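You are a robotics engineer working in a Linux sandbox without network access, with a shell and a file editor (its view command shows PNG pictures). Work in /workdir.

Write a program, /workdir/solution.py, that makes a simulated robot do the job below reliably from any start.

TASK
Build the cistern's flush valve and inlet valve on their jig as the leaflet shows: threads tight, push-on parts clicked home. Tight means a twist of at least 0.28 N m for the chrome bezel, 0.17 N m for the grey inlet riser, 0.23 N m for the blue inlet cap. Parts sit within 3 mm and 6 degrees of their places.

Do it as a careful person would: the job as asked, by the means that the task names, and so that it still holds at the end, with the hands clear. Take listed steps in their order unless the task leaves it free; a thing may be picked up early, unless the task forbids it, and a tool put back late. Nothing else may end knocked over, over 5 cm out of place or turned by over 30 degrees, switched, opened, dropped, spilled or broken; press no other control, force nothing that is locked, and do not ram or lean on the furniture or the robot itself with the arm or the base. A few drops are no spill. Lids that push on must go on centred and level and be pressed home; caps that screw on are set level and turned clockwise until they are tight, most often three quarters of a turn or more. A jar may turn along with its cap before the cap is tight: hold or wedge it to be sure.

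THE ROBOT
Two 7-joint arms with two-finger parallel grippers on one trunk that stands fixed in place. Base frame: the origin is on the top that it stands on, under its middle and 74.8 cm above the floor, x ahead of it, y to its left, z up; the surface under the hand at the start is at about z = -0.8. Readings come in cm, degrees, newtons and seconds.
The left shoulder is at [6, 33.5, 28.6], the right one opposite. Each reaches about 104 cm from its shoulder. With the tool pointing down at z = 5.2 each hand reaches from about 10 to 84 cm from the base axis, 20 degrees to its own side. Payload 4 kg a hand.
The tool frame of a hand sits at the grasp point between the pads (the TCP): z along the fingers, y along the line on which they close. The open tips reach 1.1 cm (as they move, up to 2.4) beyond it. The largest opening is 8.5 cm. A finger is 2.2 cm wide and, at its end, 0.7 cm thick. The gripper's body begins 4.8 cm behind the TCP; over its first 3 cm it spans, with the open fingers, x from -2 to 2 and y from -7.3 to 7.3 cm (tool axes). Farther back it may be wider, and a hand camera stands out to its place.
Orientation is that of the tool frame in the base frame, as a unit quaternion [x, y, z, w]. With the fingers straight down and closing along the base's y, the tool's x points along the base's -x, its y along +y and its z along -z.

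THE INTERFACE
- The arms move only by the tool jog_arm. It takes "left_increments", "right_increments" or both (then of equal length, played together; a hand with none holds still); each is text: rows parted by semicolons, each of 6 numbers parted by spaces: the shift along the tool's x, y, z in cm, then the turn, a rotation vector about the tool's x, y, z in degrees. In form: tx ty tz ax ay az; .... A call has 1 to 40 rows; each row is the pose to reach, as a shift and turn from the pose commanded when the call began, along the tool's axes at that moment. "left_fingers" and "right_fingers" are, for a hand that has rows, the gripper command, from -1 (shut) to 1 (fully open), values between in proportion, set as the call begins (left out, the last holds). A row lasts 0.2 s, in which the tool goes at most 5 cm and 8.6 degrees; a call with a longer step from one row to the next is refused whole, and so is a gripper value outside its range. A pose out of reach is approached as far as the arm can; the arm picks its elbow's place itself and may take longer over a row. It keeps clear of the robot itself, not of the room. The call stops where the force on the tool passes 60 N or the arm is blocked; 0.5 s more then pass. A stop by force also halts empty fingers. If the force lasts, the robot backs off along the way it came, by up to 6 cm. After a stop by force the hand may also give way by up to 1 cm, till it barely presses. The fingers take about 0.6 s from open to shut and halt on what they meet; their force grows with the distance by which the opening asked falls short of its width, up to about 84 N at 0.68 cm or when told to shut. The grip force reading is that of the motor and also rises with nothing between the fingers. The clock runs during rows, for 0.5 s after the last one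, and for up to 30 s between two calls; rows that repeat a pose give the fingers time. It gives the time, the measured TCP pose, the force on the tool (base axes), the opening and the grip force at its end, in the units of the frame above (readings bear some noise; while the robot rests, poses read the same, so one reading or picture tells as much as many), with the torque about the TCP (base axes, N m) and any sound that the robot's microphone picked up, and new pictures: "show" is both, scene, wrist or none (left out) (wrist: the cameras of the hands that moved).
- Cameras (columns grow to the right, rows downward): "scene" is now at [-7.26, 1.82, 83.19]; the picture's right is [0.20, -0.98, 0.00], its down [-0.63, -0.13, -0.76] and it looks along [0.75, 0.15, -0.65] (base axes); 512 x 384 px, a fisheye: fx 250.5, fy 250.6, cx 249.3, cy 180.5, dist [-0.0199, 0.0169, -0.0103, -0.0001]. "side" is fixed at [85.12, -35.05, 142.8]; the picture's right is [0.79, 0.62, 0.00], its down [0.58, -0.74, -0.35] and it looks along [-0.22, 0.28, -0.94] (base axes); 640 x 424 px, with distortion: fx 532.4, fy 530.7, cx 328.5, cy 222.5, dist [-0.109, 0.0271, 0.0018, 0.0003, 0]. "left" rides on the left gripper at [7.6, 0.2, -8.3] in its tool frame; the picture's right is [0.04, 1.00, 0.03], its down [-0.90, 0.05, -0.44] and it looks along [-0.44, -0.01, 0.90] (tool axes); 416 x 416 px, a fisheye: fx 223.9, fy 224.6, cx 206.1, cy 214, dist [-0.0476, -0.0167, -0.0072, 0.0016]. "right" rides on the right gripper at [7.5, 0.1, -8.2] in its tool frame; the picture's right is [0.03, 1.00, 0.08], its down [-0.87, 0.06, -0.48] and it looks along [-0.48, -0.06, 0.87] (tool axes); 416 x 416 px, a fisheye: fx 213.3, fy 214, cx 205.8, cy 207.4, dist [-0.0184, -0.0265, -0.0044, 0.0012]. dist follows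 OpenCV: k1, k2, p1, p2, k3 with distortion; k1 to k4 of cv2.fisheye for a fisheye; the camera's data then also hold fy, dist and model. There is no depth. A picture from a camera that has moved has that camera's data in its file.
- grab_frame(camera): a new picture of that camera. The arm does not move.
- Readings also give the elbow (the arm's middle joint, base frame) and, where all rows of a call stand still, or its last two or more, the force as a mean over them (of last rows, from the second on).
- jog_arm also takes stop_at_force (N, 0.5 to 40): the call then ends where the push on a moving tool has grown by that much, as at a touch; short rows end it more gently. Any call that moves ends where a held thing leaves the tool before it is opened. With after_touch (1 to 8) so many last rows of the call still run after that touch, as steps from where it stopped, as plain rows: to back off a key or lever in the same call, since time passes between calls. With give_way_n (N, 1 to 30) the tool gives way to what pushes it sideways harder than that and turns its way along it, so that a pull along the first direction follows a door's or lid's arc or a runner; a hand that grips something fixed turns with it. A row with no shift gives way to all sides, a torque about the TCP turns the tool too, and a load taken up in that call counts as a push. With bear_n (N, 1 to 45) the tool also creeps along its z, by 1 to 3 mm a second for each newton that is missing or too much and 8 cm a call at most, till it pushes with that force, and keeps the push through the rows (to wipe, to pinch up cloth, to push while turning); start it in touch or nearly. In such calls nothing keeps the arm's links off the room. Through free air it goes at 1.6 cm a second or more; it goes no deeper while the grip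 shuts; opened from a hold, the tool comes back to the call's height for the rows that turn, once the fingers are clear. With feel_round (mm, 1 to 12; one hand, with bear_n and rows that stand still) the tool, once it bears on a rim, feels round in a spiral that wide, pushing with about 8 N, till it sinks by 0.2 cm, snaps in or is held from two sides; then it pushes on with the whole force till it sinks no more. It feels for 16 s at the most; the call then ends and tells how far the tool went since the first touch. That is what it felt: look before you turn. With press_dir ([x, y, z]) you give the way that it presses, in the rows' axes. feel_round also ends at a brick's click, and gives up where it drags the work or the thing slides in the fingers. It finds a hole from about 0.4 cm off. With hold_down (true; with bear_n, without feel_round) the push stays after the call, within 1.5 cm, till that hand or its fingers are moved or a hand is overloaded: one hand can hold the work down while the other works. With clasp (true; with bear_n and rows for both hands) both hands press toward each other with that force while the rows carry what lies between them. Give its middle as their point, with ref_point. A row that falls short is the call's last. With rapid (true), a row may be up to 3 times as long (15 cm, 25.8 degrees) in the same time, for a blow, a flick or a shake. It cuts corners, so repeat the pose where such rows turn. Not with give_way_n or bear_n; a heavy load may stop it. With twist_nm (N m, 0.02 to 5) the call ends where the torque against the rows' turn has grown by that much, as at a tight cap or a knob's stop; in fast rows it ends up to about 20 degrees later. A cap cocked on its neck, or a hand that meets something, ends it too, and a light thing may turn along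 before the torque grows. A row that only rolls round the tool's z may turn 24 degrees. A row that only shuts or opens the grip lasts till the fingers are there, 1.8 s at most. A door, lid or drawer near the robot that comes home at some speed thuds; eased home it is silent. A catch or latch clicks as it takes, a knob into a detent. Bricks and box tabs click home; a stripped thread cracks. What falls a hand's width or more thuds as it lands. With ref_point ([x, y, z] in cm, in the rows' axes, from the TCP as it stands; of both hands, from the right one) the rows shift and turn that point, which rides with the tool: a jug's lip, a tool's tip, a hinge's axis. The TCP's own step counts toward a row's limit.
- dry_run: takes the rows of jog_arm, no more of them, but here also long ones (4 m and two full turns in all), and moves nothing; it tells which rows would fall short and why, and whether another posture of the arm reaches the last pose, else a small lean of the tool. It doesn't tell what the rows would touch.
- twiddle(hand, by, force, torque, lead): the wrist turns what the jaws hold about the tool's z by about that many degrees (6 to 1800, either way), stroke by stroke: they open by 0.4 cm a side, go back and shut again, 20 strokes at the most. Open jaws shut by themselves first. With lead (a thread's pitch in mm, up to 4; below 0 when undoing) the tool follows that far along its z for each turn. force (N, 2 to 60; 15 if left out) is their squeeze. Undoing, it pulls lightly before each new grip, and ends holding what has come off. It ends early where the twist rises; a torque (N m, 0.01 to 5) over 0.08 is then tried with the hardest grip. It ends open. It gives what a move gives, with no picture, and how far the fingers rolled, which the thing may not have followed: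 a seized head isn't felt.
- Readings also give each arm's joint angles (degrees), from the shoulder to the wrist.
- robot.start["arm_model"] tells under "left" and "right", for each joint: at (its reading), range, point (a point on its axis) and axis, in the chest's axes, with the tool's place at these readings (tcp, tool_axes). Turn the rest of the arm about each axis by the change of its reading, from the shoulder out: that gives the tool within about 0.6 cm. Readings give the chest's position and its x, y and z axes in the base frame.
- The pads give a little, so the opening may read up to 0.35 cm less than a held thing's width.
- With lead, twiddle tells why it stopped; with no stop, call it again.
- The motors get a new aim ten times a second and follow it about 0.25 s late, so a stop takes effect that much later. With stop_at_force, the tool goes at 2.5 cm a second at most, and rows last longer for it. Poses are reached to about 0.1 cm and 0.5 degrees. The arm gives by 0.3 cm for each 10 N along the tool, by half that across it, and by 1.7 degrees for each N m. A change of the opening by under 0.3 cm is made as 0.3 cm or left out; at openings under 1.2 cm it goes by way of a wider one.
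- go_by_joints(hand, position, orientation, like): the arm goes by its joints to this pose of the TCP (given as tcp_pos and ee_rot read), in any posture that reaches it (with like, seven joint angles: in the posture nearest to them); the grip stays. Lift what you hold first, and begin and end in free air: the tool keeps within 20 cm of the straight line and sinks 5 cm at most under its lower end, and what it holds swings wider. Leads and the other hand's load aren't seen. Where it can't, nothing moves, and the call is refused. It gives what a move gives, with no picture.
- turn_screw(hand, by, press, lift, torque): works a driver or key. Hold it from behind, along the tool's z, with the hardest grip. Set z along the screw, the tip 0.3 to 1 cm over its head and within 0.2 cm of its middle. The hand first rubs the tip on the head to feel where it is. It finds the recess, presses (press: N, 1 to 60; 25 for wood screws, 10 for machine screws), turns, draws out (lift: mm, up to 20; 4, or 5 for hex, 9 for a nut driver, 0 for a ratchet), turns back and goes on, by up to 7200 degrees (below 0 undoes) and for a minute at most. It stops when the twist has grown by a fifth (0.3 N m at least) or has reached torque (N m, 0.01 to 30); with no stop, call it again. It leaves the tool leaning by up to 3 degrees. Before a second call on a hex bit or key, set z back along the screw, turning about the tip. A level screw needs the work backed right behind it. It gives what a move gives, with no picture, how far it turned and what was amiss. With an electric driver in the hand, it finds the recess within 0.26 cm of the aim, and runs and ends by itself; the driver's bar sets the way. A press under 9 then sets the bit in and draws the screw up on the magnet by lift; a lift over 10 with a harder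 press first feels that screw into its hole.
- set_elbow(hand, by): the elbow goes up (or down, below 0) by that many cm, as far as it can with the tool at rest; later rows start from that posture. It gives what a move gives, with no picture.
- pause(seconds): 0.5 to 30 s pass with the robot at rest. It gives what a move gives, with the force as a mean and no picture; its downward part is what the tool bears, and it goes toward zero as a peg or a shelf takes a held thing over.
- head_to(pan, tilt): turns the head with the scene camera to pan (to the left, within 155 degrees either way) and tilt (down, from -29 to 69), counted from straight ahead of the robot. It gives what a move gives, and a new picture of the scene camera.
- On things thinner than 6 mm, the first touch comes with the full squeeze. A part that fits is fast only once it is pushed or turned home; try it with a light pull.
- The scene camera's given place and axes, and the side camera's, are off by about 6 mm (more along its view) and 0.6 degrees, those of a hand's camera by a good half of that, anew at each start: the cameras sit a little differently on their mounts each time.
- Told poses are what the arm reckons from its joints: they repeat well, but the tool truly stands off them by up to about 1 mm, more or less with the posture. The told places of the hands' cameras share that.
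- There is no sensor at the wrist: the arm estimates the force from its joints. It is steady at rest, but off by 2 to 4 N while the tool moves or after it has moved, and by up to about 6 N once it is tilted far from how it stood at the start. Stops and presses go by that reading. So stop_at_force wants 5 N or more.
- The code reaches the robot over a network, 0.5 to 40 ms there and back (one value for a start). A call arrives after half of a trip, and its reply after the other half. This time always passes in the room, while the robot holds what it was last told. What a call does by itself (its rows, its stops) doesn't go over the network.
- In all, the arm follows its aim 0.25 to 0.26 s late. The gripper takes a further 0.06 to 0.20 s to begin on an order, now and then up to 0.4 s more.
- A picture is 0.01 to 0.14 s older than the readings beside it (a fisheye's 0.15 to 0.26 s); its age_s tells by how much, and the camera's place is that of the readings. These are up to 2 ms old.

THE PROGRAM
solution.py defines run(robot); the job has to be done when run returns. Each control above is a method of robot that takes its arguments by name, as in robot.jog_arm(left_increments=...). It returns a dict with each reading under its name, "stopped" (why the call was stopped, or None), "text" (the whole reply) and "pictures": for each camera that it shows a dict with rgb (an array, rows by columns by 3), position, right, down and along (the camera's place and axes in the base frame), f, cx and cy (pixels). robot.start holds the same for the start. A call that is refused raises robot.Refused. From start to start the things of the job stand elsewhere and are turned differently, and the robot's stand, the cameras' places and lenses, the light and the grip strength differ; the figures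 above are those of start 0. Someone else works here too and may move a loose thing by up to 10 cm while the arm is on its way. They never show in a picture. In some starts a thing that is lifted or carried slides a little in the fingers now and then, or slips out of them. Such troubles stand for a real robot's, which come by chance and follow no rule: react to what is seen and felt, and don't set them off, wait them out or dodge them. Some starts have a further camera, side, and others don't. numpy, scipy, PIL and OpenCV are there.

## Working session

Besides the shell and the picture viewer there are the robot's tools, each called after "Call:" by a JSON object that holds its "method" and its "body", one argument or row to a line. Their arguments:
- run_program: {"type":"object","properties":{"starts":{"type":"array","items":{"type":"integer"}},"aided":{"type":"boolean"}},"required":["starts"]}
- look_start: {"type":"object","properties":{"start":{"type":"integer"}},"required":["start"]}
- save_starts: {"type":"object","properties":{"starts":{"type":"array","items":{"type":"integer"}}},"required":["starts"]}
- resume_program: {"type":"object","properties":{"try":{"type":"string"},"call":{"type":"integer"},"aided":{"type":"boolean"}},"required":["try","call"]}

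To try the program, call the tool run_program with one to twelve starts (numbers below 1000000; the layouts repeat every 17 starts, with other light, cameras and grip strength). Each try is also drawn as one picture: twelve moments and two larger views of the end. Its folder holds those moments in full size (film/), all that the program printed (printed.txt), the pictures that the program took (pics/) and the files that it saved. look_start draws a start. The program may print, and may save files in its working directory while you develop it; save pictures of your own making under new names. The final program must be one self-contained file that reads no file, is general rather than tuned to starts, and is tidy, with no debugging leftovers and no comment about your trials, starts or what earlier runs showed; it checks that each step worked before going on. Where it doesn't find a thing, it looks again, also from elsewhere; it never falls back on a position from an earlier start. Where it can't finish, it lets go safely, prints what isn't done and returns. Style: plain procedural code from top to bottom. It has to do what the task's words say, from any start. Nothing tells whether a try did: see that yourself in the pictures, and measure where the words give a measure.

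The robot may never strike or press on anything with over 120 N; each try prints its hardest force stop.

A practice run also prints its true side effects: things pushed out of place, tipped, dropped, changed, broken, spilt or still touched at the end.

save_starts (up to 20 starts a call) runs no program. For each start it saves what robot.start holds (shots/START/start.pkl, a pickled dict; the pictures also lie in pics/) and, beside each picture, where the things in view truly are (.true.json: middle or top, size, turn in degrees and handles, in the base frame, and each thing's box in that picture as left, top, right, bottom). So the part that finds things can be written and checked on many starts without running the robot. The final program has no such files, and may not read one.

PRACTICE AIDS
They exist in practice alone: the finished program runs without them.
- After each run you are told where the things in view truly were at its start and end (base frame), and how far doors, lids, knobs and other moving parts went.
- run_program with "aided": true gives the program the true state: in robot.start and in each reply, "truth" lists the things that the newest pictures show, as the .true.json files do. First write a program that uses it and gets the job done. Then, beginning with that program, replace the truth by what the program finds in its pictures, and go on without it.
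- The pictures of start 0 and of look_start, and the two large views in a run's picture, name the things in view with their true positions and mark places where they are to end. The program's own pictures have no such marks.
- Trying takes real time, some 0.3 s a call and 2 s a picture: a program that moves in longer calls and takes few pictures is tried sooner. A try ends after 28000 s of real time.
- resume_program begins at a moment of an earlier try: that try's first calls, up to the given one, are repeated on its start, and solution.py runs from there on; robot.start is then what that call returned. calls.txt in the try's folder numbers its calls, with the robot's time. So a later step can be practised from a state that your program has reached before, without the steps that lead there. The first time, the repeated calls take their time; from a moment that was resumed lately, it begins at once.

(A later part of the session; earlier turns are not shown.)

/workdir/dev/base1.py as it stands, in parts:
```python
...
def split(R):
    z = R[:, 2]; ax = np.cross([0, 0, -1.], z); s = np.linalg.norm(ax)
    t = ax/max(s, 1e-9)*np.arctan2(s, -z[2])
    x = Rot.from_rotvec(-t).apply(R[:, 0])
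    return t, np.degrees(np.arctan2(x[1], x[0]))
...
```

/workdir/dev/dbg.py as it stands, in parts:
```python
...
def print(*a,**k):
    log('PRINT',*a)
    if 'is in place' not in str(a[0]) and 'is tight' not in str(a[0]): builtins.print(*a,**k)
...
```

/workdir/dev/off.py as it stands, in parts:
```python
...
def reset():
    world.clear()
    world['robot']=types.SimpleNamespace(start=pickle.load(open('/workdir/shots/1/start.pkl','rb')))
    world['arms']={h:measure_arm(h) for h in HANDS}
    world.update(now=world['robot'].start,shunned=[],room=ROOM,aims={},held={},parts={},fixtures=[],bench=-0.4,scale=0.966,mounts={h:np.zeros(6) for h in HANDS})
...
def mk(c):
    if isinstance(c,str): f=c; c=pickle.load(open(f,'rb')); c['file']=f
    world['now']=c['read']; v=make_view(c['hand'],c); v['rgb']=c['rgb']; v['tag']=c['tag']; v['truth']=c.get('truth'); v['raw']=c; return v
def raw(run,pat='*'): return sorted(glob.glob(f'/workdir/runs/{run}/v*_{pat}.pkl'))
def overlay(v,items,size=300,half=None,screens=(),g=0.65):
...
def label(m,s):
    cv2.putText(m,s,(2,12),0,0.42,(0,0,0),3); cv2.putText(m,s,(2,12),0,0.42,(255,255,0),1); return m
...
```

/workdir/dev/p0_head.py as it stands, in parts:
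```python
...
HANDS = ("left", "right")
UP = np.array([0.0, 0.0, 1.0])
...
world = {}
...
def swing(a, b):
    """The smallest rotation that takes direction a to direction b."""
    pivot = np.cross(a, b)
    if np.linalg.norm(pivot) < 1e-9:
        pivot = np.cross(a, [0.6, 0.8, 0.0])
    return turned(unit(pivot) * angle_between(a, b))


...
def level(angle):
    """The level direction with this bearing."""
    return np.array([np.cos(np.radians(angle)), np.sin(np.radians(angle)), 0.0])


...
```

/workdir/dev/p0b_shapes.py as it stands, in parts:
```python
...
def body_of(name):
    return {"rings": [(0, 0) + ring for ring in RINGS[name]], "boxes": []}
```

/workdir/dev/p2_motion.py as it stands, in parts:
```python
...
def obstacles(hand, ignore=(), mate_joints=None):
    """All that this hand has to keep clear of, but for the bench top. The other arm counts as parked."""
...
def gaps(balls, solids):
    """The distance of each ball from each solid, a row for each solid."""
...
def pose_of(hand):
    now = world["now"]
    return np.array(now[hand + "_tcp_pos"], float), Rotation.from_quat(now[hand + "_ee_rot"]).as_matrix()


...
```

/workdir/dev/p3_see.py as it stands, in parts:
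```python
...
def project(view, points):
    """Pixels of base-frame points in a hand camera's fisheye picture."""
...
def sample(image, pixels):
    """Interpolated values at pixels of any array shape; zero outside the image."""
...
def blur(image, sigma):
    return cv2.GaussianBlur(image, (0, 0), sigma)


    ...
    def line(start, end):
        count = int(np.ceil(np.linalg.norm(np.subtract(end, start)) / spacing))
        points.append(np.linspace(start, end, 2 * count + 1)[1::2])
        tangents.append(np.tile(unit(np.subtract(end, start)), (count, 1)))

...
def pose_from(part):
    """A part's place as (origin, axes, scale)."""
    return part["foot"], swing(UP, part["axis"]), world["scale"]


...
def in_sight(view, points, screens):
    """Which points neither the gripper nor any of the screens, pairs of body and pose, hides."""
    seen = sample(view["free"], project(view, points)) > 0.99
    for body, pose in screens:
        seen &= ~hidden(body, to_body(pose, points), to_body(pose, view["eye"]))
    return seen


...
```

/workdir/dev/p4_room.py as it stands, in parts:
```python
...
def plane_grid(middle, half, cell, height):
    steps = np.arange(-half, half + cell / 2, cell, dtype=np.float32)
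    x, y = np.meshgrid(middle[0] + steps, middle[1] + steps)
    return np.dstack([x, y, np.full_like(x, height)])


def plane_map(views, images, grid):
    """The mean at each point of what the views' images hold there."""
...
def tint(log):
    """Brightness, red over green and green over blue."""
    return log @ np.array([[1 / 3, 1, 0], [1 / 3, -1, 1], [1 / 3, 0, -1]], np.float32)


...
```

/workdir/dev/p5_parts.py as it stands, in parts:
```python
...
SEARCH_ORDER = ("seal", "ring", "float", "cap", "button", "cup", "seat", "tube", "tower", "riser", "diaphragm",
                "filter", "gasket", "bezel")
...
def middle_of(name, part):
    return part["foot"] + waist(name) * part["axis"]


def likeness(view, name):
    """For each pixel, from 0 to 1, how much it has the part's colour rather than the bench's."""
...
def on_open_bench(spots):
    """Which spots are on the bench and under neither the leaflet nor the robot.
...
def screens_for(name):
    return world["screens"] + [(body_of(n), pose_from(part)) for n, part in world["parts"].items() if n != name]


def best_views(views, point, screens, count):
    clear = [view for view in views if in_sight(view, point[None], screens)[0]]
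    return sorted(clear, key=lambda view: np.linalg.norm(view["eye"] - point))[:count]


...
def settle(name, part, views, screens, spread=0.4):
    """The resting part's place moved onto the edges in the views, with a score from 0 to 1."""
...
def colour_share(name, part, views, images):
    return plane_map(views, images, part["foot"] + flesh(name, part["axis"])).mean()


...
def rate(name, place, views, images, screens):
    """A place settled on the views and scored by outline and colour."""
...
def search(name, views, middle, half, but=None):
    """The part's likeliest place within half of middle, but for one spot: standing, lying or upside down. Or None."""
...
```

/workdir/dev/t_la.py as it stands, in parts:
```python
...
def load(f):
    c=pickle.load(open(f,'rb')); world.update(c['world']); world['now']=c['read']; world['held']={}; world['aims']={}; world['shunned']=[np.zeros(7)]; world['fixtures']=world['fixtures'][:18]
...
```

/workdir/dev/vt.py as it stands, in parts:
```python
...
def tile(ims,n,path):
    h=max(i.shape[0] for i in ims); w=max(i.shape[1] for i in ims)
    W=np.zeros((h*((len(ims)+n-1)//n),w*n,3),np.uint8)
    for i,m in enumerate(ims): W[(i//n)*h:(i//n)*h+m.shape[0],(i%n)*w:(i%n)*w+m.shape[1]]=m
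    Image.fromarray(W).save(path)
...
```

View /tmp/t.png

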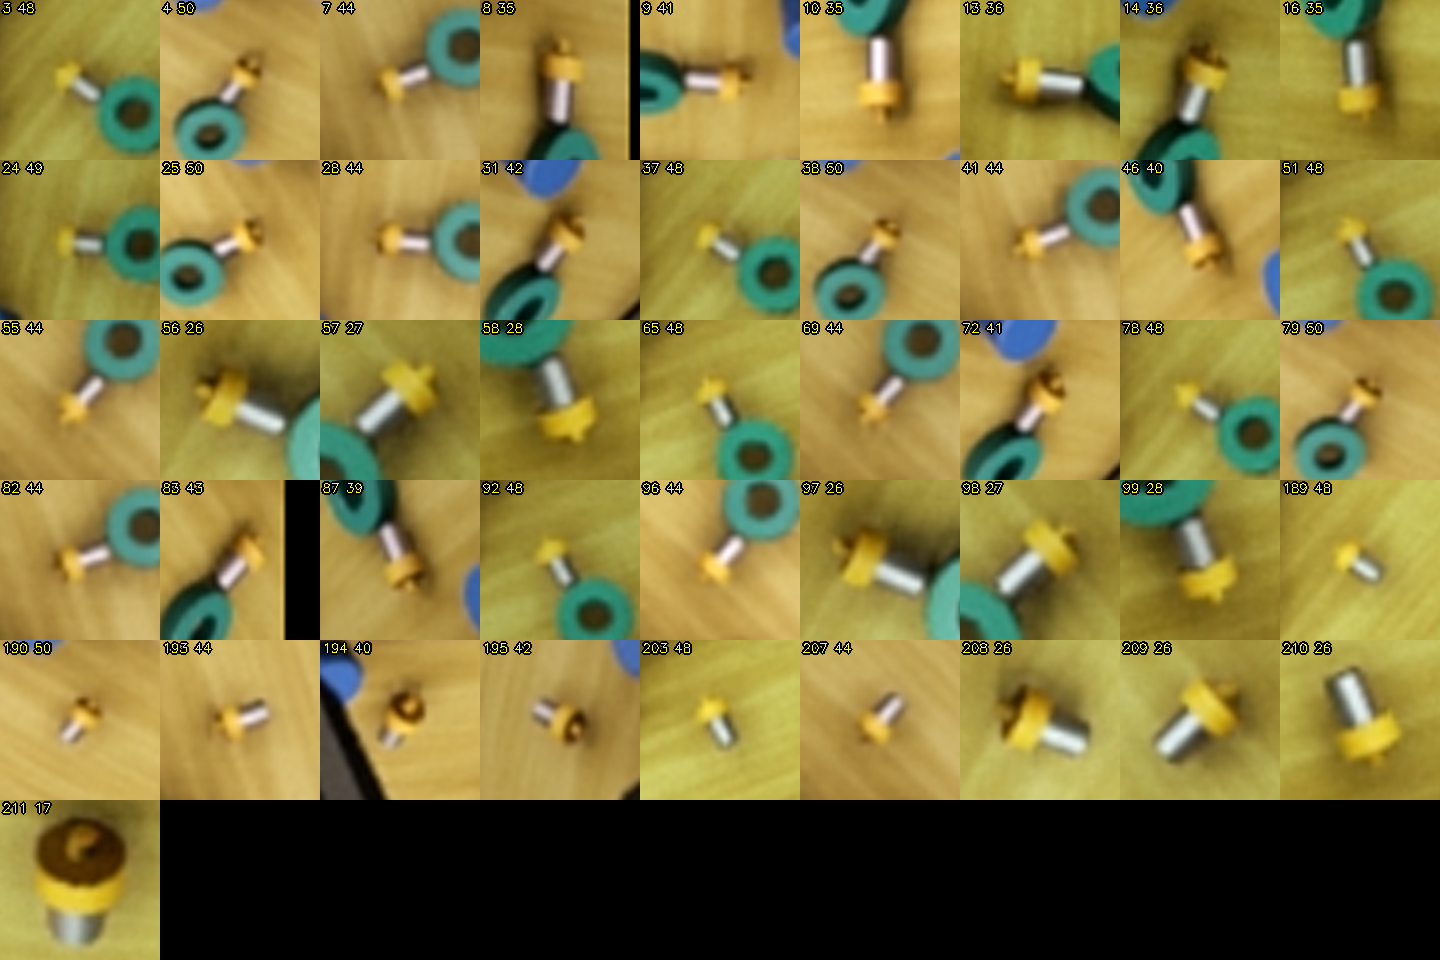

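```bash
cd /workdir/dev; export OMP_NUM_THREADS=1 OPENBLAS_NUM_THREADS=1; cat > t_y3.py <<'E'
exec(open('off.py').read())
fs=raw('074_start1067'); T=pickle.load(open('/tmp/T.pkl','rb'))
def show(tag,p,V,I,S):
    near=best_views(V,middle_of('filter',p),S,4)
    if not near: print(tag,'no views'); return
    q=settle('filter',p,near,S); print('  ',tag,q['foot'],q['axis'],'edge %.2f share %.2f rate %.2f'%(q['score'],colour_share('filter',q,V,I),rate('filter',p,V,I,S)['score']))
ims=[]
for a,b in ((0,18),(18,21),(21,29),(29,32),(34,42),(42,45),(56,59),(97,100),(183,186),(186,194),(208,211)):
    c=pickle.load(open(fs[max(a,18)],'rb')); world.update(c['world']); V=[mk(f) for f in fs[a:b]]
    I=[likeness(v,'filter') for v in V]; S=screens_for('filter'); print(a,b,'known',c['world']['parts'].get('filter'))
    show('true',T,V,I,S)
    if b-a>4: p=search('filter',V,world['jig'][0],55)
    else:
        v=V[0]; p=search('filter',V,np.r_[np.mean([pose_of(v['hand'])[0] for v in V if mk(v['raw'])],axis=0)[:2],0],14)
    if p:
        show('found',p,V,I,S)
        for v in best_views(V,middle_of('filter',p),S,2): ims.append(label(overlay(v,[(body_of('filter'),pose_from(p))],200,25,g=1),str(a)))
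print({h:tint(w) for h,w in world['wood'].items()})
tile(ims,8,'/tmp/t.png')
E
python3 t_y3.py
```

```text
0 18 known {'foot': array([ 46.97, -15.57,   0.15]), 'axis': array([-0.19, -0.96,  0.21]), 'score': np.float64(0.3459805775562996)}
   true [16.42 -7.2   0.14] [-0.21 -0.96  0.21] edge 0.24 share 0.83 rate 0.25
   found [ 46.91 -15.55   0.15] [-0.2  -0.96  0.21] edge 0.34 share 0.78 rate 0.34
18 21 known {'foot': array([ 46.97, -15.57,   0.15]), 'axis': array([-0.19, -0.96,  0.21]), 'score': np.float64(0.3459805775562996)}
true no views
   found [ 34.02 -25.41   0.15] [-0.1  -0.97  0.21] edge 0.30 share 0.75 rate 0.30
21 29 known {'foot': array([ 46.97, -15.57,   0.15]), 'axis': array([-0.19, -0.96,  0.21]), 'score': np.float64(0.3459805775562996)}
   true [15.75 -7.23  0.15] [-0.01 -0.98  0.21] edge 0.30 share 0.84 rate 0.31
   found [ 80.94 -23.38   0.15] [-0.43 -0.88  0.21] edge 0.28 share 0.92 rate 0.30
29 32 known {'foot': array([ 46.97, -15.57,   0.15]), 'axis': array([-0.19, -0.96,  0.21]), 'score': np.float64(0.3459805775562996)}
   true [16.18 -7.33  0.14] [-0.11 -0.97  0.21] edge 0.30 share 0.74 rate 0.30
   found [ 73.68 -36.06   0.15] [-0.95  0.21  0.21] edge 0.32 share 0.93 rate 0.34
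34 42 known {'foot': array([ 46.97, -15.57,   0.15]), 'axis': array([-0.19, -0.96,  0.21]), 'score': np.float64(0.3459805775562996)}
   true [15.72 -7.23  0.15] [-0.   -0.98  0.21] edge 0.27 share 0.83 rate 0.28
   found [48.17  0.03 -0.43] [0. 0. 1.] edge 0.37 share 0.27 rate 0.30
42 45 known {'foot': array([ 46.97, -15.57,   0.15]), 'axis': array([-0.19, -0.96,  0.21]), 'score': np.float64(0.3459805775562996)}
true no views
   found [40.19 -3.75  0.14] [-0.11 -0.97  0.21] edge 0.32 share 0.84 rate 0.33
56 59 known {'foot': array([ 46.97, -15.57,   0.15]), 'axis': array([-0.19, -0.96,  0.21]), 'score': np.float64(0.3459805775562996)}
   true [15.86 -7.15  0.14] [-0.06 -0.98  0.21] edge 0.28 share 0.92 rate 0.29
   found [ 1.95 -7.95  0.15] [-0.24  0.95  0.21] edge 0.31 share 0.89 rate 0.32
97 100 known {'foot': array([ 44.97, -19.78,   0.15]), 'axis': array([0.14, 0.97, 0.21]), 'score': np.float64(0.36936850978448826)}
   true [15.91 -7.14  0.15] [-0.08 -0.97  0.21] edge 0.30 share 0.92 rate 0.32
   found [ 5.22 -6.38  0.15] [-0.62  0.76  0.21] edge 0.41 share 0.96 rate 0.45
183 186 known {'foot': array([ 59.47, -25.76,   0.15]), 'axis': array([-0.32, -0.93,  0.21]), 'score': np.float64(0.33751762069165664)}
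true no views
   found [ 59.66 -27.75  -0.42] [0. 0. 1.] edge 0.32 share 0.26 rate 0.26
186 194 known {'foot': array([ 59.47, -25.76,   0.15]), 'axis': array([-0.32, -0.93,  0.21]), 'score': np.float64(0.33751762069165664)}
   true [15.76 -7.25  0.15] [-0.02 -0.98  0.21] edge 0.25 share 0.85 rate 0.26
   found [ 34.66 -26.35   0.15] [-0.09 -0.97  0.21] edge 0.25 share 0.81 rate 0.26
208 211 known {'foot': array([ 59.47, -25.76,   0.15]), 'axis': array([-0.32, -0.93,  0.21]), 'score': np.float64(0.33751762069165664)}
   true [15.95 -7.16  0.14] [-0.06 -0.98  0.21] edge 0.36 share 0.94 rate 0.39
   found [ 4.48 -6.87  0.15] [-0.44  0.87  0.21] edge 0.28 share 0.87 rate 0.30
{'left': array([4.97, 0.05, 0.67], dtype=float32), 'right': array([5.05, 0.15, 0.51], dtype=float32)}
```

View /tmp/t.png

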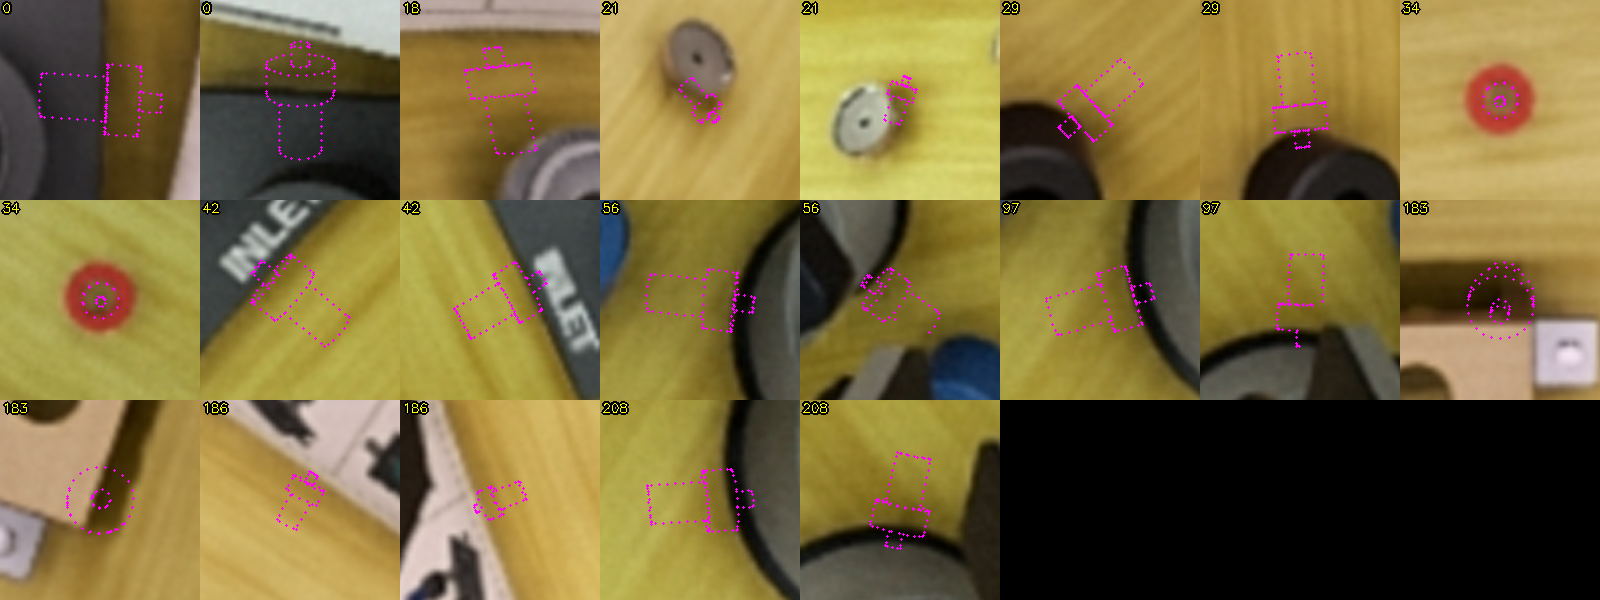

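```bash
cd /workdir/dev; export OMP_NUM_THREADS=1 OPENBLAS_NUM_THREADS=1; cat p3_see.py | sed -n 1,110p; for d in ../runs/*; do if ls $d/v017_closeups-.pkl >/dev/null 2>&1 && ls $d/v*takehold-filter.pkl >/dev/null 2>&1; then echo -n "$(basename $d) "; fi; done; df -h /workdir | tail -1
```

```text
# ---------------------------------------------------------------- pictures

def project(view, points):
    """Pixels of base-frame points in a hand camera's fisheye picture."""
    local = (points - view["eye"]) @ view["axes"]
    out = np.hypot(local[..., 0], local[..., 1]) + 1e-9
    angle = np.arctan2(out, local[..., 2])
    k, square = view["dist"], angle * angle
    bent = angle * (1 + square * (k[0] + square * (k[1] + square * (k[2] + square * k[3]))))
    bent = np.where(angle > 1.25, 10.0, bent)
    return local[..., :2] * (bent / out)[..., None] * view["focal"] + view["centre"]


def sample(image, pixels):
    """Interpolated values at pixels of any array shape; zero outside the image."""
    flat = pixels.reshape(-1, 2).astype(np.float32)
    grid = np.zeros((len(flat) // 256 + 1, 256, 2), np.float32)
    grid.reshape(-1, 2)[:len(flat)] = flat
    values = cv2.remap(image, grid, None, cv2.INTER_LINEAR)
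    return values.reshape((-1,) + image.shape[2:])[:len(flat)].reshape(pixels.shape[:-1] + image.shape[2:])


def blur(image, sigma):
    return cv2.GaussianBlur(image, (0, 0), sigma)


def mount(view, error):
    """Sets a view's true place from the told one and the error of the camera's mount."""
    view["eye"] = view["told_eye"] + view["told_axes"] @ error[:3]
    view["axes"] = view["told_axes"] @ turned(error[3:6])


def mask_gripper(view):
    """Marks the pixels that show the room, not the own gripper or the lens's dark border."""
    rows, columns = np.indices(view["log"].shape[:2])
    free = (np.hypot(columns - view["centre"][0], rows - view["centre"][1]) < 1.04 * view["focal"][0]).astype(np.uint8)
    half, tip = view["width"] / 2, tip_reach(view["width"])
    pad = [(x, y, z) for x in (-1.15, 1.15) for y in (half, half + 1.1) for z in (tip, tip - 4)]
    joint = [(x, y, z) for x in (-2, 2) for y in (half - 0.1, half + 3.4) for z in (tip - 3.9, tip - 6)]
    knuckle = [(x, y, -8.0) for x in (-2, 2) for y in (0.3, 4.0, 7.6)]
    palm = [(x, y, z) for x in (-3, 0, 3) for y in (0, 2, 4) for z in (-5.5, -9)]
    for corners, side in itertools.product((pad, joint + knuckle, palm), (-1, 1)):
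        corners = np.array(corners) * [1, side, 1]
        between = (corners[:, None] + (corners - corners[:, None]) * np.linspace(0, 1, 9)[:, None, None, None])
        pixels = project(view, between.reshape(-1, 3) @ view["tool"].T + view["tcp"])
        pixels = pixels[np.abs(pixels - view["centre"]).max(axis=1) < 600]
        if len(pixels) > 2:
            cv2.fillConvexPoly(free, cv2.convexHull(np.round(pixels).astype(np.int32)), 0)
    view["free"] = cv2.erode(free, np.ones((3, 3), np.uint8), borderValue=0).astype(np.float32)


def make_view(hand, picture):
    """A picture with its camera, in log colours, and the direction of the edge at each pixel."""
    log = np.log(picture["rgb"].astype(np.float32) + 12.0)
    smooth = blur(log, 0.7)
    dx, dy = cv2.Sobel(smooth, cv2.CV_32F, 1, 0) / 8, cv2.Sobel(smooth, cv2.CV_32F, 0, 1) / 8
    xx, yy, xy = (dx * dx).mean(axis=2), (dy * dy).mean(axis=2), (dx * dy).mean(axis=2)
    floor = 0.02 ** 2 + (1.2 * np.exp(-smooth.mean(axis=2))) ** 2
    tcp, tool = pose_of(hand)
    view = {"hand": hand, "tcp": tcp, "tool": tool, "width": opening(hand), "log": log,
            "tone": blur(picture["rgb"].astype(np.float32), 0.6),
            "edge": np.dstack([xx - yy, 2 * xy]) / (xx + yy + floor)[..., None],
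            "told_eye": np.array(picture["position"], float),
            "told_axes": np.column_stack([picture["right"], picture["down"], picture["along"]]),
            "focal": np.array([picture["f"], picture["fy"]]),
            "centre": np.array([picture["cx"], picture["cy"]]), "dist": picture["dist"]}
    mount(view, world["mounts"][hand])
    mask_gripper(view)
    return view


def look(hand):
    """A picture from this hand's camera, once the arm has come to rest."""
    wait()
    return make_view(hand, world["robot"].grab_frame(camera=hand)["pictures"][hand])


# ---------------------------------------------------------------- fitting shapes to edges

def hidden(body, points, eye):
    """Which points the body hides from the eye; all in the body's frame."""
    ray = eye - points
    ray = np.where(np.abs(ray) < 1e-9, 1e-9, ray)
    result = np.zeros(len(points), bool)
    skin = 0.025

    def span(axis, low, high):
        a, b = (low - points[:, axis]) / ray[:, axis], (high - points[:, axis]) / ray[:, axis]
        return np.minimum(a, b), np.maximum(a, b)

    for x, y, low, high, inner, outer in body["rings"]:
        enter, leave = span(2, low + skin, high - skin)
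        flat = points[:, :2] - (x, y)
        a, b, c = (ray[:, :2] ** 2).sum(axis=1), (flat * ray[:, :2]).sum(axis=1), (flat ** 2).sum(axis=1)
        root = np.sqrt(np.maximum(b * b - a * (c - (outer - skin) ** 2), 0))
        enter = np.maximum(np.maximum(enter, (-b - root) / a), 0)
        leave = np.minimum(np.minimum(leave, (-b + root) / a), 1)
        farthest = np.maximum(c + enter * (2 * b + enter * a), c + leave * (2 * b + leave * a))
        result |= (enter < leave) & (farthest > (inner + skin) ** 2)
    for x, y, low, high, half_x, half_y in body["boxes"]:
        spans = np.array([span(0, x - half_x + skin, x + half_x - skin), span(1, y - half_y + skin, y + half_y - skin),
                          span(2, low + skin, high - skin)])
        result |= np.maximum(spans[:, 0].max(axis=0), 0) < np.minimum(spans[:, 1].min(axis=0), 1)
    return result


def outline(body, eye, spacing):
    """Points on the edges and contours that the eye sees of a body, and their directions."""
    points, tangents = [], []

074_start1022 074_start1030 074_start1033 074_start1034 074_start1044 074_start1053 074_start1055 074_start1060 074_start1067 074_start1069 074_start1081 074_start1082 /dev/vda        252G   13G   69G  16% /
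```

```bash
cd /workdir/dev; for d in ../runs/*; do n=$(ls $d/v*-.pkl 2>/dev/null | wc -l); if [ $n -gt 10 ]; then echo -n "$(basename $d):$n "; fi; done; echo; cat clean.py; cat p4_room.py | sed -n 1,80p; ls ../shots | tr '\n' ' '
```

```text
010_start0:16 010_start1:16 010_start10:16 010_start13:16 010_start14:16 010_start15:16 010_start16:16 010_start2:16 010_start4:16 010_start5:16 010_start7:16 010_start8:16 012_start1:16 012_start14:12 012_start3:16 012_start4:16 015_start1:20 015_start14:18 015_start3:20 019_start1:20 019_start14:18 019_start3:20 027_start1:20 027_start14:18 027_start4:18 027_start5:18 029_start1:20 029_start14:18 029_start4:18 029_start5:18 030_start0:18 030_start1:20 030_start14:18 030_start4:18 030_start5:18 030_start7:18 032_start170:13 032_start172:18 032_start173:20 032_start176:20 032_start178:18 032_start179:20 032_start180:18 032_start181:20 032_start182:18 032_start183:18 032_start185:18 032_start186:18 033_start187:18 033_start188:20 033_start189:18 033_start191:18 033_start192:18 033_start193:20 033_start194:18 033_start197:18 033_start199:18 033_start200:18 033_start201:18 033_start202:18 040_start1003:18 040_start1004:20 040_start1005:18 040_start1006:20 040_start1007:18 040_start1008:18 040_start1009:20 040_start1010:18 040_start1011:18 040_start1012:20 040_start1013:18 040_start1014:20 044_start1015:18 044_start1016:18 044_start1017:18 044_start1018:18 044_start1019:18 044_start1020:18 044_start1021:20 044_start1022:18 044_start1023:20 044_start1024:18 044_start1025:18 044_start1026:20 053_start1027:18 053_start1028:18 053_start1029:20 053_start1030:18 053_start1031:20 053_start1032:18 053_start1033:18 053_start1034:18 053_start1035:18 053_start1036:18 053_start1037:18 053_start1038:20 056_start1044:18 056_start1045:18 056_start1049:18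 060_start1051:18 060_start1052:18 060_start1053:18 060_start1054:18 060_start1055:20 060_start1056:18 060_start1057:20 060_start1058:18 060_start1059:18 060_start1060:20 060_start1061:18 060_start1062:18 074_start1022:18 074_start1030:18 074_start1033:18 074_start1034:18 074_start1044:18 074_start1053:18 074_start1055:20 074_start1060:20 074_start1067:18 074_start1069:18 074_start1081:18 074_start1082:20 
# rebuilds the world of a clean run from its pics (needs shots/START/start.pkl)
exec(open('/workdir/dev/off.py').read())
class Clean:
    def __init__(s,run):
        s.run=run; s.start=pickle.load(open('/workdir/shots/%s/start.pkl'%run.split('start')[1],'rb'))
        s.F={int(os.path.basename(f).split('_')[0]):f for f in glob.glob(f'/workdir/runs/{run}/pics/*.png')}; s.F.pop(0); s.K=sorted(s.F)
        world['robot']=types.SimpleNamespace(start=s.start); world['now']=s.start; world['arms']={h:measure_arm(h) for h in HANDS}
        s.m={}
        for h in HANDS:
            p,R=pose_of(h); c=s.start['pictures'][h]; s.m[h]=((np.array(c['position'])-p)@R,R.T@np.column_stack([c['right'],c['down'],c['along']]))
        world.update(mounted=[],next=None,clicks=0,retreat=None,posture=np.zeros(7),proposed=None)
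        f='/workdir/dev/cw_%s.pkl'%run
        if not os.path.exists(f): s.survey(); pickle.dump({k:v for k,v in world.items() if k not in('robot','now')},open(f,'wb'))
        world.update(pickle.load(open(f,'rb')))
    def view(s,k,width=8.5):
        f=s.F[k]; h=f.split('_')[-1][:-4]; c=json.load(open(f[:-3]+'json')); c['rgb']=cv2.imread(f)[...,::-1].copy()
        R=np.column_stack([c['right'],c['down'],c['along']])@s.m[h][1].T; p=np.array(c['position'])-R@s.m[h][0]
        world['now']=dict(world['now'],**{h+'_tcp_pos':p,h+'_ee_rot':Rotation.from_matrix(R).as_quat(),h+'_width':width})
        v=make_view(h,c); v['rgb']=c['rgb']; return v
    def survey(s):
        seq=[]; n=0
        for k in s.K:
            h=s.F[k].split('_')[-1][:-4]; n+=bool(seq) and h!=seq[-1][1]; z=json.load(open(s.F[k][:-3]+'json'))['position'][2]
            if n>2 or z<17 or n==2 and sum(x[1]=='left' for x in seq)>=10: break
            seq.append((k,h))
        V=[s.view(k) for k,h in seq]; world['wood']={h:measure_wood([v for v in V[:8] if v['hand']==h]) for h in HANDS}
        jig=find_jig(V[:8]); map_room(V[:8],jig); H=[]
        for h in reversed(HANDS): world['mounts'][h],z=calibrate([v for v in V if v['hand']==h],jig[0]); H.append(z)
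        world['bench']=np.mean(H); jig=(np.r_[jig[0][:2],world['bench']],jig[1],jig[2])
        for _ in range(4): jig=fit(V,JIG,jig,(0.5,0.5,0,0,0,2,0.02),reaches=(6,4,3,2,1.5,1.5))
        map_room(V,jig)
        for name in SEARCH_ORDER:
            p=search(name,V,jig[0],55)
            if p: world['parts'][name]=p
    def built(s,upto):
        for n in list(HOMES)[:list(HOMES).index(upto)]: world['parts'][n]=home_of(n); world['mounted'].append(n)
        world['clicks']=sum(n in CLICKING for n in world['mounted']); world['next']=upto
# ---------------------------------------------------------------- the bench and what is fixed on it

def plane_grid(middle, half, cell, height):
    steps = np.arange(-half, half + cell / 2, cell, dtype=np.float32)
    x, y = np.meshgrid(middle[0] + steps, middle[1] + steps)
    return np.dstack([x, y, np.full_like(x, height)])


def plane_map(views, images, grid):
    """The mean at each point of what the views' images hold there."""
    total, count = 0.0, 0.01
    for view, image in zip(views, images):
        pixels = project(view, grid)
        seen = sample(view["free"], pixels)
        total, count = total + seen * sample(image, pixels), count + seen
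    return total / count


def peaks(score, apart, count):
    """Rows and columns of the highest local maxima."""
    rows, columns = np.nonzero((score == ndimage.maximum_filter(score, 2 * apart + 1)) & (score > 0))
    best = np.argsort(-score[rows, columns])[:count]
    return list(zip(rows[best], columns[best]))


def tint(log):
    """Brightness, red over green and green over blue."""
    return log @ np.array([[1 / 3, 1, 0], [1 / 3, -1, 1], [1 / 3, 0, -1]], np.float32)


def measure_wood(views):
    """The bench's colour as one camera sees it."""
    grid = plane_grid((38, 0), 24, 1.0, world["bench"])
    colours = [sample(view["log"], project(view, grid))[in_sight(view, grid, ())] for view in views]
    return np.median(np.vstack(colours), axis=0)


def bare_wood(view):
    off = tint(blur(view["log"], 0.8) - world["wood"][view["hand"]])
    return view["free"] * (np.hypot(off[..., 1], off[..., 2]) < 0.16) * (np.abs(off[..., 0]) < 0.4)


def find_jig(views):
    """The dark plate with the two bosses: its pose and how well it matches."""
    grid = plane_grid((45, 0), 50, 0.5, world["bench"] + 0.8)
    darkness = [np.clip((world["wood"][v["hand"]][0] - v["log"][..., 0]) / 0.6, 0, 1) for v in views]
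    dark = plane_map(views, darkness, grid)
    patch, yaws, scores = plane_grid((0, 0), 14, 0.5, 0), np.arange(0, 180, 7.5), []
    for yaw in yaws:
        beyond = (np.abs(patch @ about("z", yaw))[..., :2] - JIG["boxes"][0][4:]).max(axis=2)
        inside, rim = beyond < -0.3, (beyond > 0) & (beyond < 2.5)
        scores.append(cv2.filter2D(dark, -1, inside / inside.sum() - rim / rim.sum()))
    scores, poses = np.array(scores), []
    for (row, column), flip in itertools.product(peaks(scores.max(axis=0), 12, 3), (0, 180)):
        yaw = yaws[np.argmax(scores[:, row, column])] + flip
        pose = (grid[row, column] - 0.8 * UP, about("z", yaw), world["scale"])
        poses.append(fit(views, JIG, pose, (1, 1, 0.5, 0, 0, 5, 0.03), reaches=(5, 4, 3, 3)))
    return max(poses, key=lambda pose: boss_match(views, pose))


def boss_match(views, pose):
    """How well the jig's outline matches, each view being allowed its own small shift."""
    near = sorted(views, key=lambda v: -len(seen_edges(v, JIG, pose)[0]))[:3]
    return np.mean([edge_score([v], JIG, fit([v], JIG, pose, (0.4, 0.4, 0.4, 0, 0, 1, 0))) for v in near])


def measure_jig(views, rough):
    """The jig's exact pose. It is fitted from several places, for the lettering can pass for the plate's edge."""
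    poses = []
    for along, across in itertools.product((-1, 0, 1), (-1.6, -0.8, 0, 0.8, 1.6)):
        pose = (np.r_[from_body(rough, [along, across, 0])[:2], world["bench"]], rough[1], rough[2])
        for _ in range(4):
            pose = fit(views, JIG, pose, (0.5, 0.5, 0, 0, 0, 2, 0.02), reaches=(8, 6, 4, 3, 2, 1.5))
        poses.append(pose)
    jig = max(poses, key=lambda pose: edge_score(views, JIG, pose))
    if edge_score(views, JIG, jig) < 0.45:
        raise Trouble("the jig was not found")
    return jig


0 1 10 102 1053 1067 1069 1081 1082 11 119 12 13 136 14 15 16 17 170000 18 19 2 20 21 22 23 24 25 26 27 28 29 3 30 31 32 33 34 36 37 4 40 43 45 47 49 5 51 53 54 57 6 66 7 74 8 81 83 9 
```

```bash
cd /workdir/dev; export OMP_NUM_THREADS=1 OPENBLAS_NUM_THREADS=1; cat > t_y4.py <<'E'
exec(open('off.py').read())
runs=[os.path.basename(d) for d in sorted(glob.glob('/workdir/runs/*')) if d.split('/')[-1][:3] in('033','040','044','053','056','060','074')]
out={}
for run in runs[int(sys.argv[1])::2]:
    fs=raw(run); th=[f for f in fs if 'takehold-filter' in f]
    sv=[f for f in fs if f.endswith('-.pkl')]
    if not th or len(sv)<16: continue
    reset(); c=pickle.load(open(fs[len(sv)],'rb')); world.update(c['world']); world['held']={}; world['shunned']=[]
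    T=pickle.load(open(th[0],'rb'))['world']['parts']['filter']
    world['parts']={n:p for n,p in world['parts'].items() if SEARCH_ORDER.index(n)<SEARCH_ORDER.index('filter')}
    V=[mk(f) for f in sv]; G=[likeness(v,'bezel') for v in V]; rows=[]
    _rate=rate
    def rec(name,place,views,images,screens):
        p=_rate(name,place,views,images,screens)
        if p['score']>0.15:
            stem=p['foot']+np.outer([0.4,0.7,1.0,1.3],p['axis'])
            rows.append((round(p['axis'][2]),np.linalg.norm((middle_of(name,p)-middle_of(name,T))),p['score'],plane_map(V,G,stem).mean(),p['axis']@T['axis']))
        return p
    rate=rec
    t=time.time(); p=search('filter',V,world['jig'][0],55); t=time.time()-t; rate=_rate
    R=np.array(rows); ok=(R[:,1]<0.8)&(R[:,4]>0.9)
    f=lambda k:('%.2f/%.2f'%tuple(R[k][np.argmax(R[k,2]),2:4]) if k.any() else '  -  ')
    print(run,'ax%.1f z%.1f'%(T['axis'][2],T['foot'][2]-world['bench']),'true',f(ok),'| false up',f((R[:,1]>3)&(R[:,0]==1)),'ly',f((R[:,1]>3)&(R[:,0]==0)),'dn',f((R[:,1]>3)&(R[:,0]==-1)),'| err %.1f'%np.linalg.norm(p['foot']-T['foot']) if p else 'None','wood %.2f %.2f'%tuple(tint(world['wood'][h])[2] for h in HANDS),flush=True)
E
(python3 t_y4.py 0 > /tmp/a0.txt 2>&1 &  python3 t_y4.py 1 > /tmp/a1.txt 2>&1; wait); cat /tmp/a0.txt /tmp/a1.txt | sort -k2,2 -k5,5 | cut -c1-130 | head -50; cat /tmp/a0.txt /tmp/a1.txt | wc -l
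```

```text
074_start1067 ax0.2 z0.6 true   -   | false up 0.25/0.00 ly 0.36/0.49 dn 0.31/0.09 | err 32.1 wood 0.67 0.51
074_start1033 ax0.2 z0.6 true 0.29/0.85 | false up 0.22/0.03 ly 0.28/0.02 dn 0.22/0.02 | err 0.1 wood 0.20 0.22
074_start1030 ax1.0 z-0.0 true 0.37/0.11 | false up 0.20/0.00 ly 0.29/0.00 dn 0.22/0.00 | err 0.2 wood 0.42 0.58
074_start1060 ax1.0 z-0.0 true 0.40/0.01 | false up 0.20/0.04 ly 0.28/0.73 dn 0.21/0.30 | err 0.0 wood 0.25 0.34
074_start1081 ax1.0 z-0.0 true 0.42/0.13 | false up 0.21/0.06 ly 0.23/0.01 dn 0.23/0.27 | err 0.0 wood 0.34 0.32
074_start1055 ax1.0 z0.0 true 0.51/0.00 | false up   -   ly   -   dn   -   | err 0.0 wood 0.26 0.19
074_start1044 ax1.0 z-0.0 true 0.53/0.00 | false up 0.20/0.02 ly   -   dn 0.20/0.01 | err 0.0 wood 0.26 0.32
074_start1069 ax1.0 z0.8 true 0.53/0.00 | false up 0.16/0.05 ly 0.25/0.00 dn 0.23/0.00 | err 0.0 wood 0.36 0.32
074_start1053 ax1.0 z0.0 true 0.54/0.00 | false up 0.23/0.03 ly 0.28/0.01 dn 0.19/0.05 | err 0.0 wood 0.28 0.40
074_start1034 ax1.0 z0.0 true 0.57/0.00 | false up 0.21/0.00 ly   -   dn   -   | err 0.0 wood 0.27 0.31
074_start1022 ax1.0 z0.0 true 0.60/0.00 | false up   -   ly   -   dn   -   | err 0.0 wood 0.20 0.26
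074_start1082 ax1.0 z0.8 true 0.67/0.00 | false up 0.18/0.00 ly   -   dn   -   | err 0.0 wood 0.51 0.58
12
```

```bash
cd /workdir/dev; ls ../runs/060_start1053 | head -60 | tr '\n' ' '; ls ../runs/044_start1016 | tail -30 | tr '\n' ' '
```

```text
calls.txt film film.png log.txt pics printed.txt solution.py v000_overview-.pkl v001_overview-.pkl v002_overview-.pkl v003_overview-.pkl v004_overview-.pkl v005_overview-.pkl v006_overview-.pkl v007_overview-.pkl v008_closeups-.pkl v009_closeups-.pkl v010_closeups-.pkl v011_closeups-.pkl v012_closeups-.pkl v013_closeups-.pkl v014_closeups-.pkl v015_closeups-.pkl v016_closeups-.pkl v017_closeups-.pkl v018_pick-gasket.pkl v019_pick-gasket.pkl v091_pick-button.pkl v092_putin-button.pkl v093_putin-button.pkl v094_pick-riser.pkl v095_pick-riser.pkl v096_putin-riser.pkl v097_putin-riser.pkl v098_goover-riser.pkl v099_fasten-riser.pkl v100_pick-cup.pkl v101_pick-cup.pkl v102_putin-cup.pkl v103_putin-cup.pkl v104_pick-filter.pkl v105_pick-filter.pkl v106_setdown-filter.pkl v107_pick-filter.pkl v108_pick-filter.pkl v109_putin-filter.pkl v110_putin-filter.pkl v111_pick-diaphragm.pkl v112_pick-diaphragm.pkl v113_putin-diaphragm.pkl v114_putin-diaphragm.pkl v115_pick-cap.pkl v116_pick-cap.pkl v117_putin-cap.pkl v118_putin-cap.pkl v119_goover-cap.pkl v120_fasten-cap.pkl 
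```

```bash
cd /workdir/dev; export OMP_NUM_THREADS=1 OPENBLAS_NUM_THREADS=1; sed -i "s/if 'takehold-filter' in f\]/if 'takehold-filter' in f or 'pick-filter' in f]/" t_y4.py
(timeout 560 python3 t_y4.py 0 > /tmp/a0.txt 2>&1 &  timeout 560 python3 t_y4.py 1 > /tmp/a1.txt 2>&1; wait); cat /tmp/a0.txt /tmp/a1.txt | sort -k2,2 -k5,5 | cut -c1-130 | head -40; cat /tmp/a0.txt /tmp/a1.txt | wc -l;  cat /tmp/a0.txt /tmp/a1.txt | grep -v "err 0"
```

```text
074_start1067 ax0.2 z0.6 true   -   | false up 0.25/0.00 ly 0.36/0.49 dn 0.31/0.09 | err 32.1 wood 0.67 0.51
074_start1033 ax0.2 z0.6 true 0.29/0.85 | false up 0.22/0.03 ly 0.28/0.02 dn 0.22/0.02 | err 0.1 wood 0.20 0.22
053_start1033 ax0.2 z0.6 true 0.32/0.84 | false up 0.22/0.23 ly 0.29/0.02 dn 0.22/0.02 | err 0.1 wood 0.20 0.22
033_start200 ax0.2 z0.6 true 0.33/0.68 | false up 0.22/0.26 ly 0.29/0.03 dn 0.19/0.05 | err 0.6 wood 0.22 0.29
044_start1016 ax0.2 z0.6 true 0.36/0.85 | false up 0.17/0.09 ly 0.22/0.19 dn 0.19/0.01 | err 0.1 wood 0.33 0.30
044_start1026 ax1.0 z0.0 true 0.33/0.00 | false up 0.18/0.15 ly 0.23/0.05 dn 0.23/0.62 | err 0.1 wood 0.36 0.30
033_start194 ax1.0 z0.0 true 0.34/0.00 | false up 0.16/0.01 ly   -   dn 0.20/0.10 | err 0.1 wood 0.33 0.36
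053_start1030 ax1.0 z-0.0 true 0.37/0.11 | false up 0.17/0.07 ly 0.29/0.35 dn 0.19/0.02 | err 0.3 wood 0.43 0.59
074_start1030 ax1.0 z-0.0 true 0.37/0.11 | false up 0.20/0.00 ly 0.29/0.00 dn 0.22/0.00 | err 0.2 wood 0.42 0.58
040_start1013 ax1.0 z-0.0 true 0.37/0.12 | false up 0.28/0.00 ly 0.27/0.23 dn 0.25/0.01 | err 0.0 wood 0.28 0.20
060_start1060 ax1.0 z0.0 true 0.38/0.00 | false up 0.19/0.04 ly 0.27/0.76 dn 0.21/0.32 | err 0.0 wood 0.25 0.35
033_start193 ax1.0 z0.0 true 0.38/0.05 | false up 0.22/0.23 ly 0.28/0.27 dn 0.28/0.64 | err 0.0 wood 0.43 0.38
074_start1060 ax1.0 z-0.0 true 0.40/0.01 | false up 0.20/0.04 ly 0.28/0.73 dn 0.21/0.30 | err 0.0 wood 0.25 0.34
053_start1027 ax1.0 z0.0 true 0.41/0.00 | false up 0.19/0.12 ly 0.27/0.00 dn 0.22/0.11 | err 0.0 wood 0.43 0.58
060_start1061 ax1.0 z-0.0 true 0.41/0.00 | false up 0.18/0.11 ly   -   dn 0.19/0.22 | err 0.1 wood 0.42 0.39
040_start1009 ax1.0 z-0.0 true 0.42/0.00 | false up 0.22/0.01 ly 0.27/0.08 dn 0.21/0.41 | err 0.0 wood 0.33 0.27
044_start1023 ax1.0 z-0.0 true 0.42/0.12 | false up 0.25/0.18 ly 0.25/0.01 dn 0.20/0.30 | err 0.0 wood 0.32 0.30
074_start1081 ax1.0 z-0.0 true 0.42/0.13 | false up 0.21/0.06 ly 0.23/0.01 dn 0.23/0.27 | err 0.0 wood 0.34 0.32
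040_start1008 ax1.0 z-0.0 true 0.44/0.00 | false up 0.20/0.00 ly 0.25/0.00 dn 0.19/0.64 | err 0.0 wood 0.43 0.36
044_start1025 ax1.0 z0.0 true 0.44/0.00 | false up 0.24/0.00 ly   -   dn 0.20/0.04 | err 0.0 wood 0.37 0.42
053_start1035 ax1.0 z0.8 true 0.44/0.02 | false up 0.22/0.00 ly 0.31/0.00 dn 0.24/0.00 | err 0.0 wood 0.58 0.66
040_start1003 ax1.0 z-0.0 true 0.45/0.00 | false up 0.21/0.05 ly   -   dn   -   | err 0.0 wood 0.25 0.17
040_start1006 ax1.0 z-0.0 true 0.45/0.10 | false up 0.19/0.02 ly 0.21/0.12 dn 0.23/0.21 | err 0.0 wood 0.51 0.36
033_start197 ax1.0 z-0.0 true 0.45/0.13 | false up 0.20/0.00 ly 0.31/0.00 dn 0.29/0.00 | err 0.0 wood 0.46 0.38
053_start1028 ax1.0 z0.0 true 0.46/0.00 | false up 0.17/0.00 ly 0.30/0.00 dn 0.17/0.10 | err 0.0 wood 0.53 0.47
040_start1010 ax1.0 z0.0 true 0.47/0.00 | false up   -   ly 0.21/0.11 dn   -   | err 0.0 wood 0.20 0.20
060_start1054 ax1.0 z-0.0 true 0.47/0.00 | false up 0.24/0.11 ly 0.33/0.00 dn 0.25/0.47 | err 0.0 wood 0.58 0.42
033_start192 ax1.0 z0.0 true 0.47/0.03 | false up   -   ly   -   dn 0.16/0.49 | err 0.0 wood 0.30 0.30
040_start1005 ax1.0 z-0.0 true 0.48/0.00 | false up 0.25/0.27 ly 0.30/0.00 dn 0.25/0.00 | err 0.0 wood 0.69 0.53
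060_start1057 ax1.0 z0.0 true 0.48/0.10 | false up 0.21/0.00 ly 0.31/0.04 dn 0.22/0.15 | err 0.0 wood 0.28 0.35
044_start1015 ax1.0 z-0.0 true 0.49/0.00 | false up 0.27/0.09 ly 0.32/0.06 dn 0.23/0.15 | err 0.0 wood 0.38 0.31
044_start1020 ax1.0 z-0.0 true 0.49/0.00 | false up 0.24/0.00 ly 0.29/0.06 dn 0.25/0.59 | err 0.0 wood 0.34 0.36
053_start1032 ax1.0 z-0.0 true 0.49/0.02 | false up 0.21/0.62 ly 0.35/0.81 dn 0.22/0.24 | err 0.0 wood 0.64 0.54
060_start1055 ax1.0 z-0.0 true 0.50/0.00 | false up 0.19/0.06 ly   -   dn   -   | err 0.0 wood 0.26 0.19
033_start189 ax1.0 z0.0 true 0.51/0.00 | false up 0.20/0.09 ly   -   dn 0.24/0.05 | err 0.0 wood 0.19 0.26
053_start1029 ax1.0 z0.0 true 0.51/0.00 | false up 0.20/0.00 ly 0.19/0.00 dn 0.22/0.54 | err 0.0 wood 0.41 0.36
060_start1059 ax1.0 z0.0 true 0.51/0.00 | false up 0.23/0.00 ly   -   dn 0.20/0.01 | err 0.0 wood 0.34 0.33
074_start1055 ax1.0 z0.0 true 0.51/0.00 | false up   -   ly   -   dn   -   | err 0.0 wood 0.26 0.19
053_start1037 ax1.0 z0.0 true 0.52/0.00 | false up 0.23/0.01 ly   -   dn 0.18/0.08 | err 0.0 wood 0.25 0.21
044_start1017 ax1.0 z0.0 true 0.53/0.00 | false up 0.30/0.00 ly   -   dn 0.21/0.26 | err 0.0 wood 0.26 0.33
70
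074_start1067 ax0.2 z0.6 true   -   | false up 0.25/0.00 ly 0.36/0.49 dn 0.31/0.09 | err 32.1 wood 0.67 0.51
```

```bash
cd /workdir/dev; export OMP_NUM_THREADS=1 OPENBLAS_NUM_THREADS=1; cat > t_y5.py <<'E'
exec(open('off.py').read())
runs=[os.path.basename(d) for d in sorted(glob.glob('/workdir/runs/*')) if d.split('/')[-1][:3] in('044','053','060','074')]
im=np.full((800,1400,3),255,np.uint8); P=[]
for run in runs:
    fs=raw(run); th=[f for f in fs if 'takehold-filter' in f or 'pick-filter' in f]
    sv=[f for f in fs if f.endswith('-.pkl')]
    if not th or len(sv)<16: continue
    reset(); c=pickle.load(open(fs[len(sv)],'rb')); world.update(c['world']); world['held']={}; world['shunned']=[]
    T=pickle.load(open(th[0],'rb'))['world']['parts']['filter']
    V=[mk(f) for f in sv]; S=screens_for('filter')
    near=best_views(V,middle_of('filter',T),S,6)+[mk(th[0])]
    for v in near:
        w=world['wood'][v['hand']]
        pts=T['foot']+2.25*world['scale']*T['axis']+np.array([0.6*level(a) for a in range(0,360,60)])@swing(UP,T['axis']).T
        d=np.median(sample(v['log'],project(v,pts)),axis=0)-w; P.append((d,(0,0,255) if T['axis'][2]<0.9 else (255,0,0) if v is not near[-1] else (0,160,0)))
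    g=plane_grid((45,0),30,0.7,world['bench']).reshape(-1,3); g=g[on_open_bench(g)]
    g=g[gaps(np.c_[g+0.3*UP,np.zeros(len(g))],obstacles('left')).min(0)>0.5]
    for v in V[1:8:4]:
        k=in_sight(v,g,S); D=sample(blur(v['log'],0.6),project(v,g[k]))-world['wood'][v['hand']]
        for d in D[::3]:
            x,y=int(400+d[0]*300),int(500-(d[0]-d[2])*300)
            if 0<=x<700 and 0<=y<800: im[y,x]=im[y,x]*0.6
            x,y=int(1050+(d[0]-d[1])*800),int(500-(d[1]-d[2])*300)
            if 700<=x<1400 and 0<=y<800: im[y,x]=im[y,x]*0.6
for d,col in P:
    cv2.circle(im,(int(400+d[0]*300),int(500-(d[0]-d[2])*300)),2,col,-1); cv2.circle(im,(int(1050+(d[0]-d[1])*800),int(500-(d[1]-d[2])*300)),2,col,-1)
for x in (100,400,1050): cv2.line(im,(x,0),(x,800),(0,200,200))
for y in (200,500): cv2.line(im,(0,y),(1400,y),(0,200,200))
tile([im],1,'/tmp/t.png')
E
python3 t_y5.py
```

```text
(no output)
```

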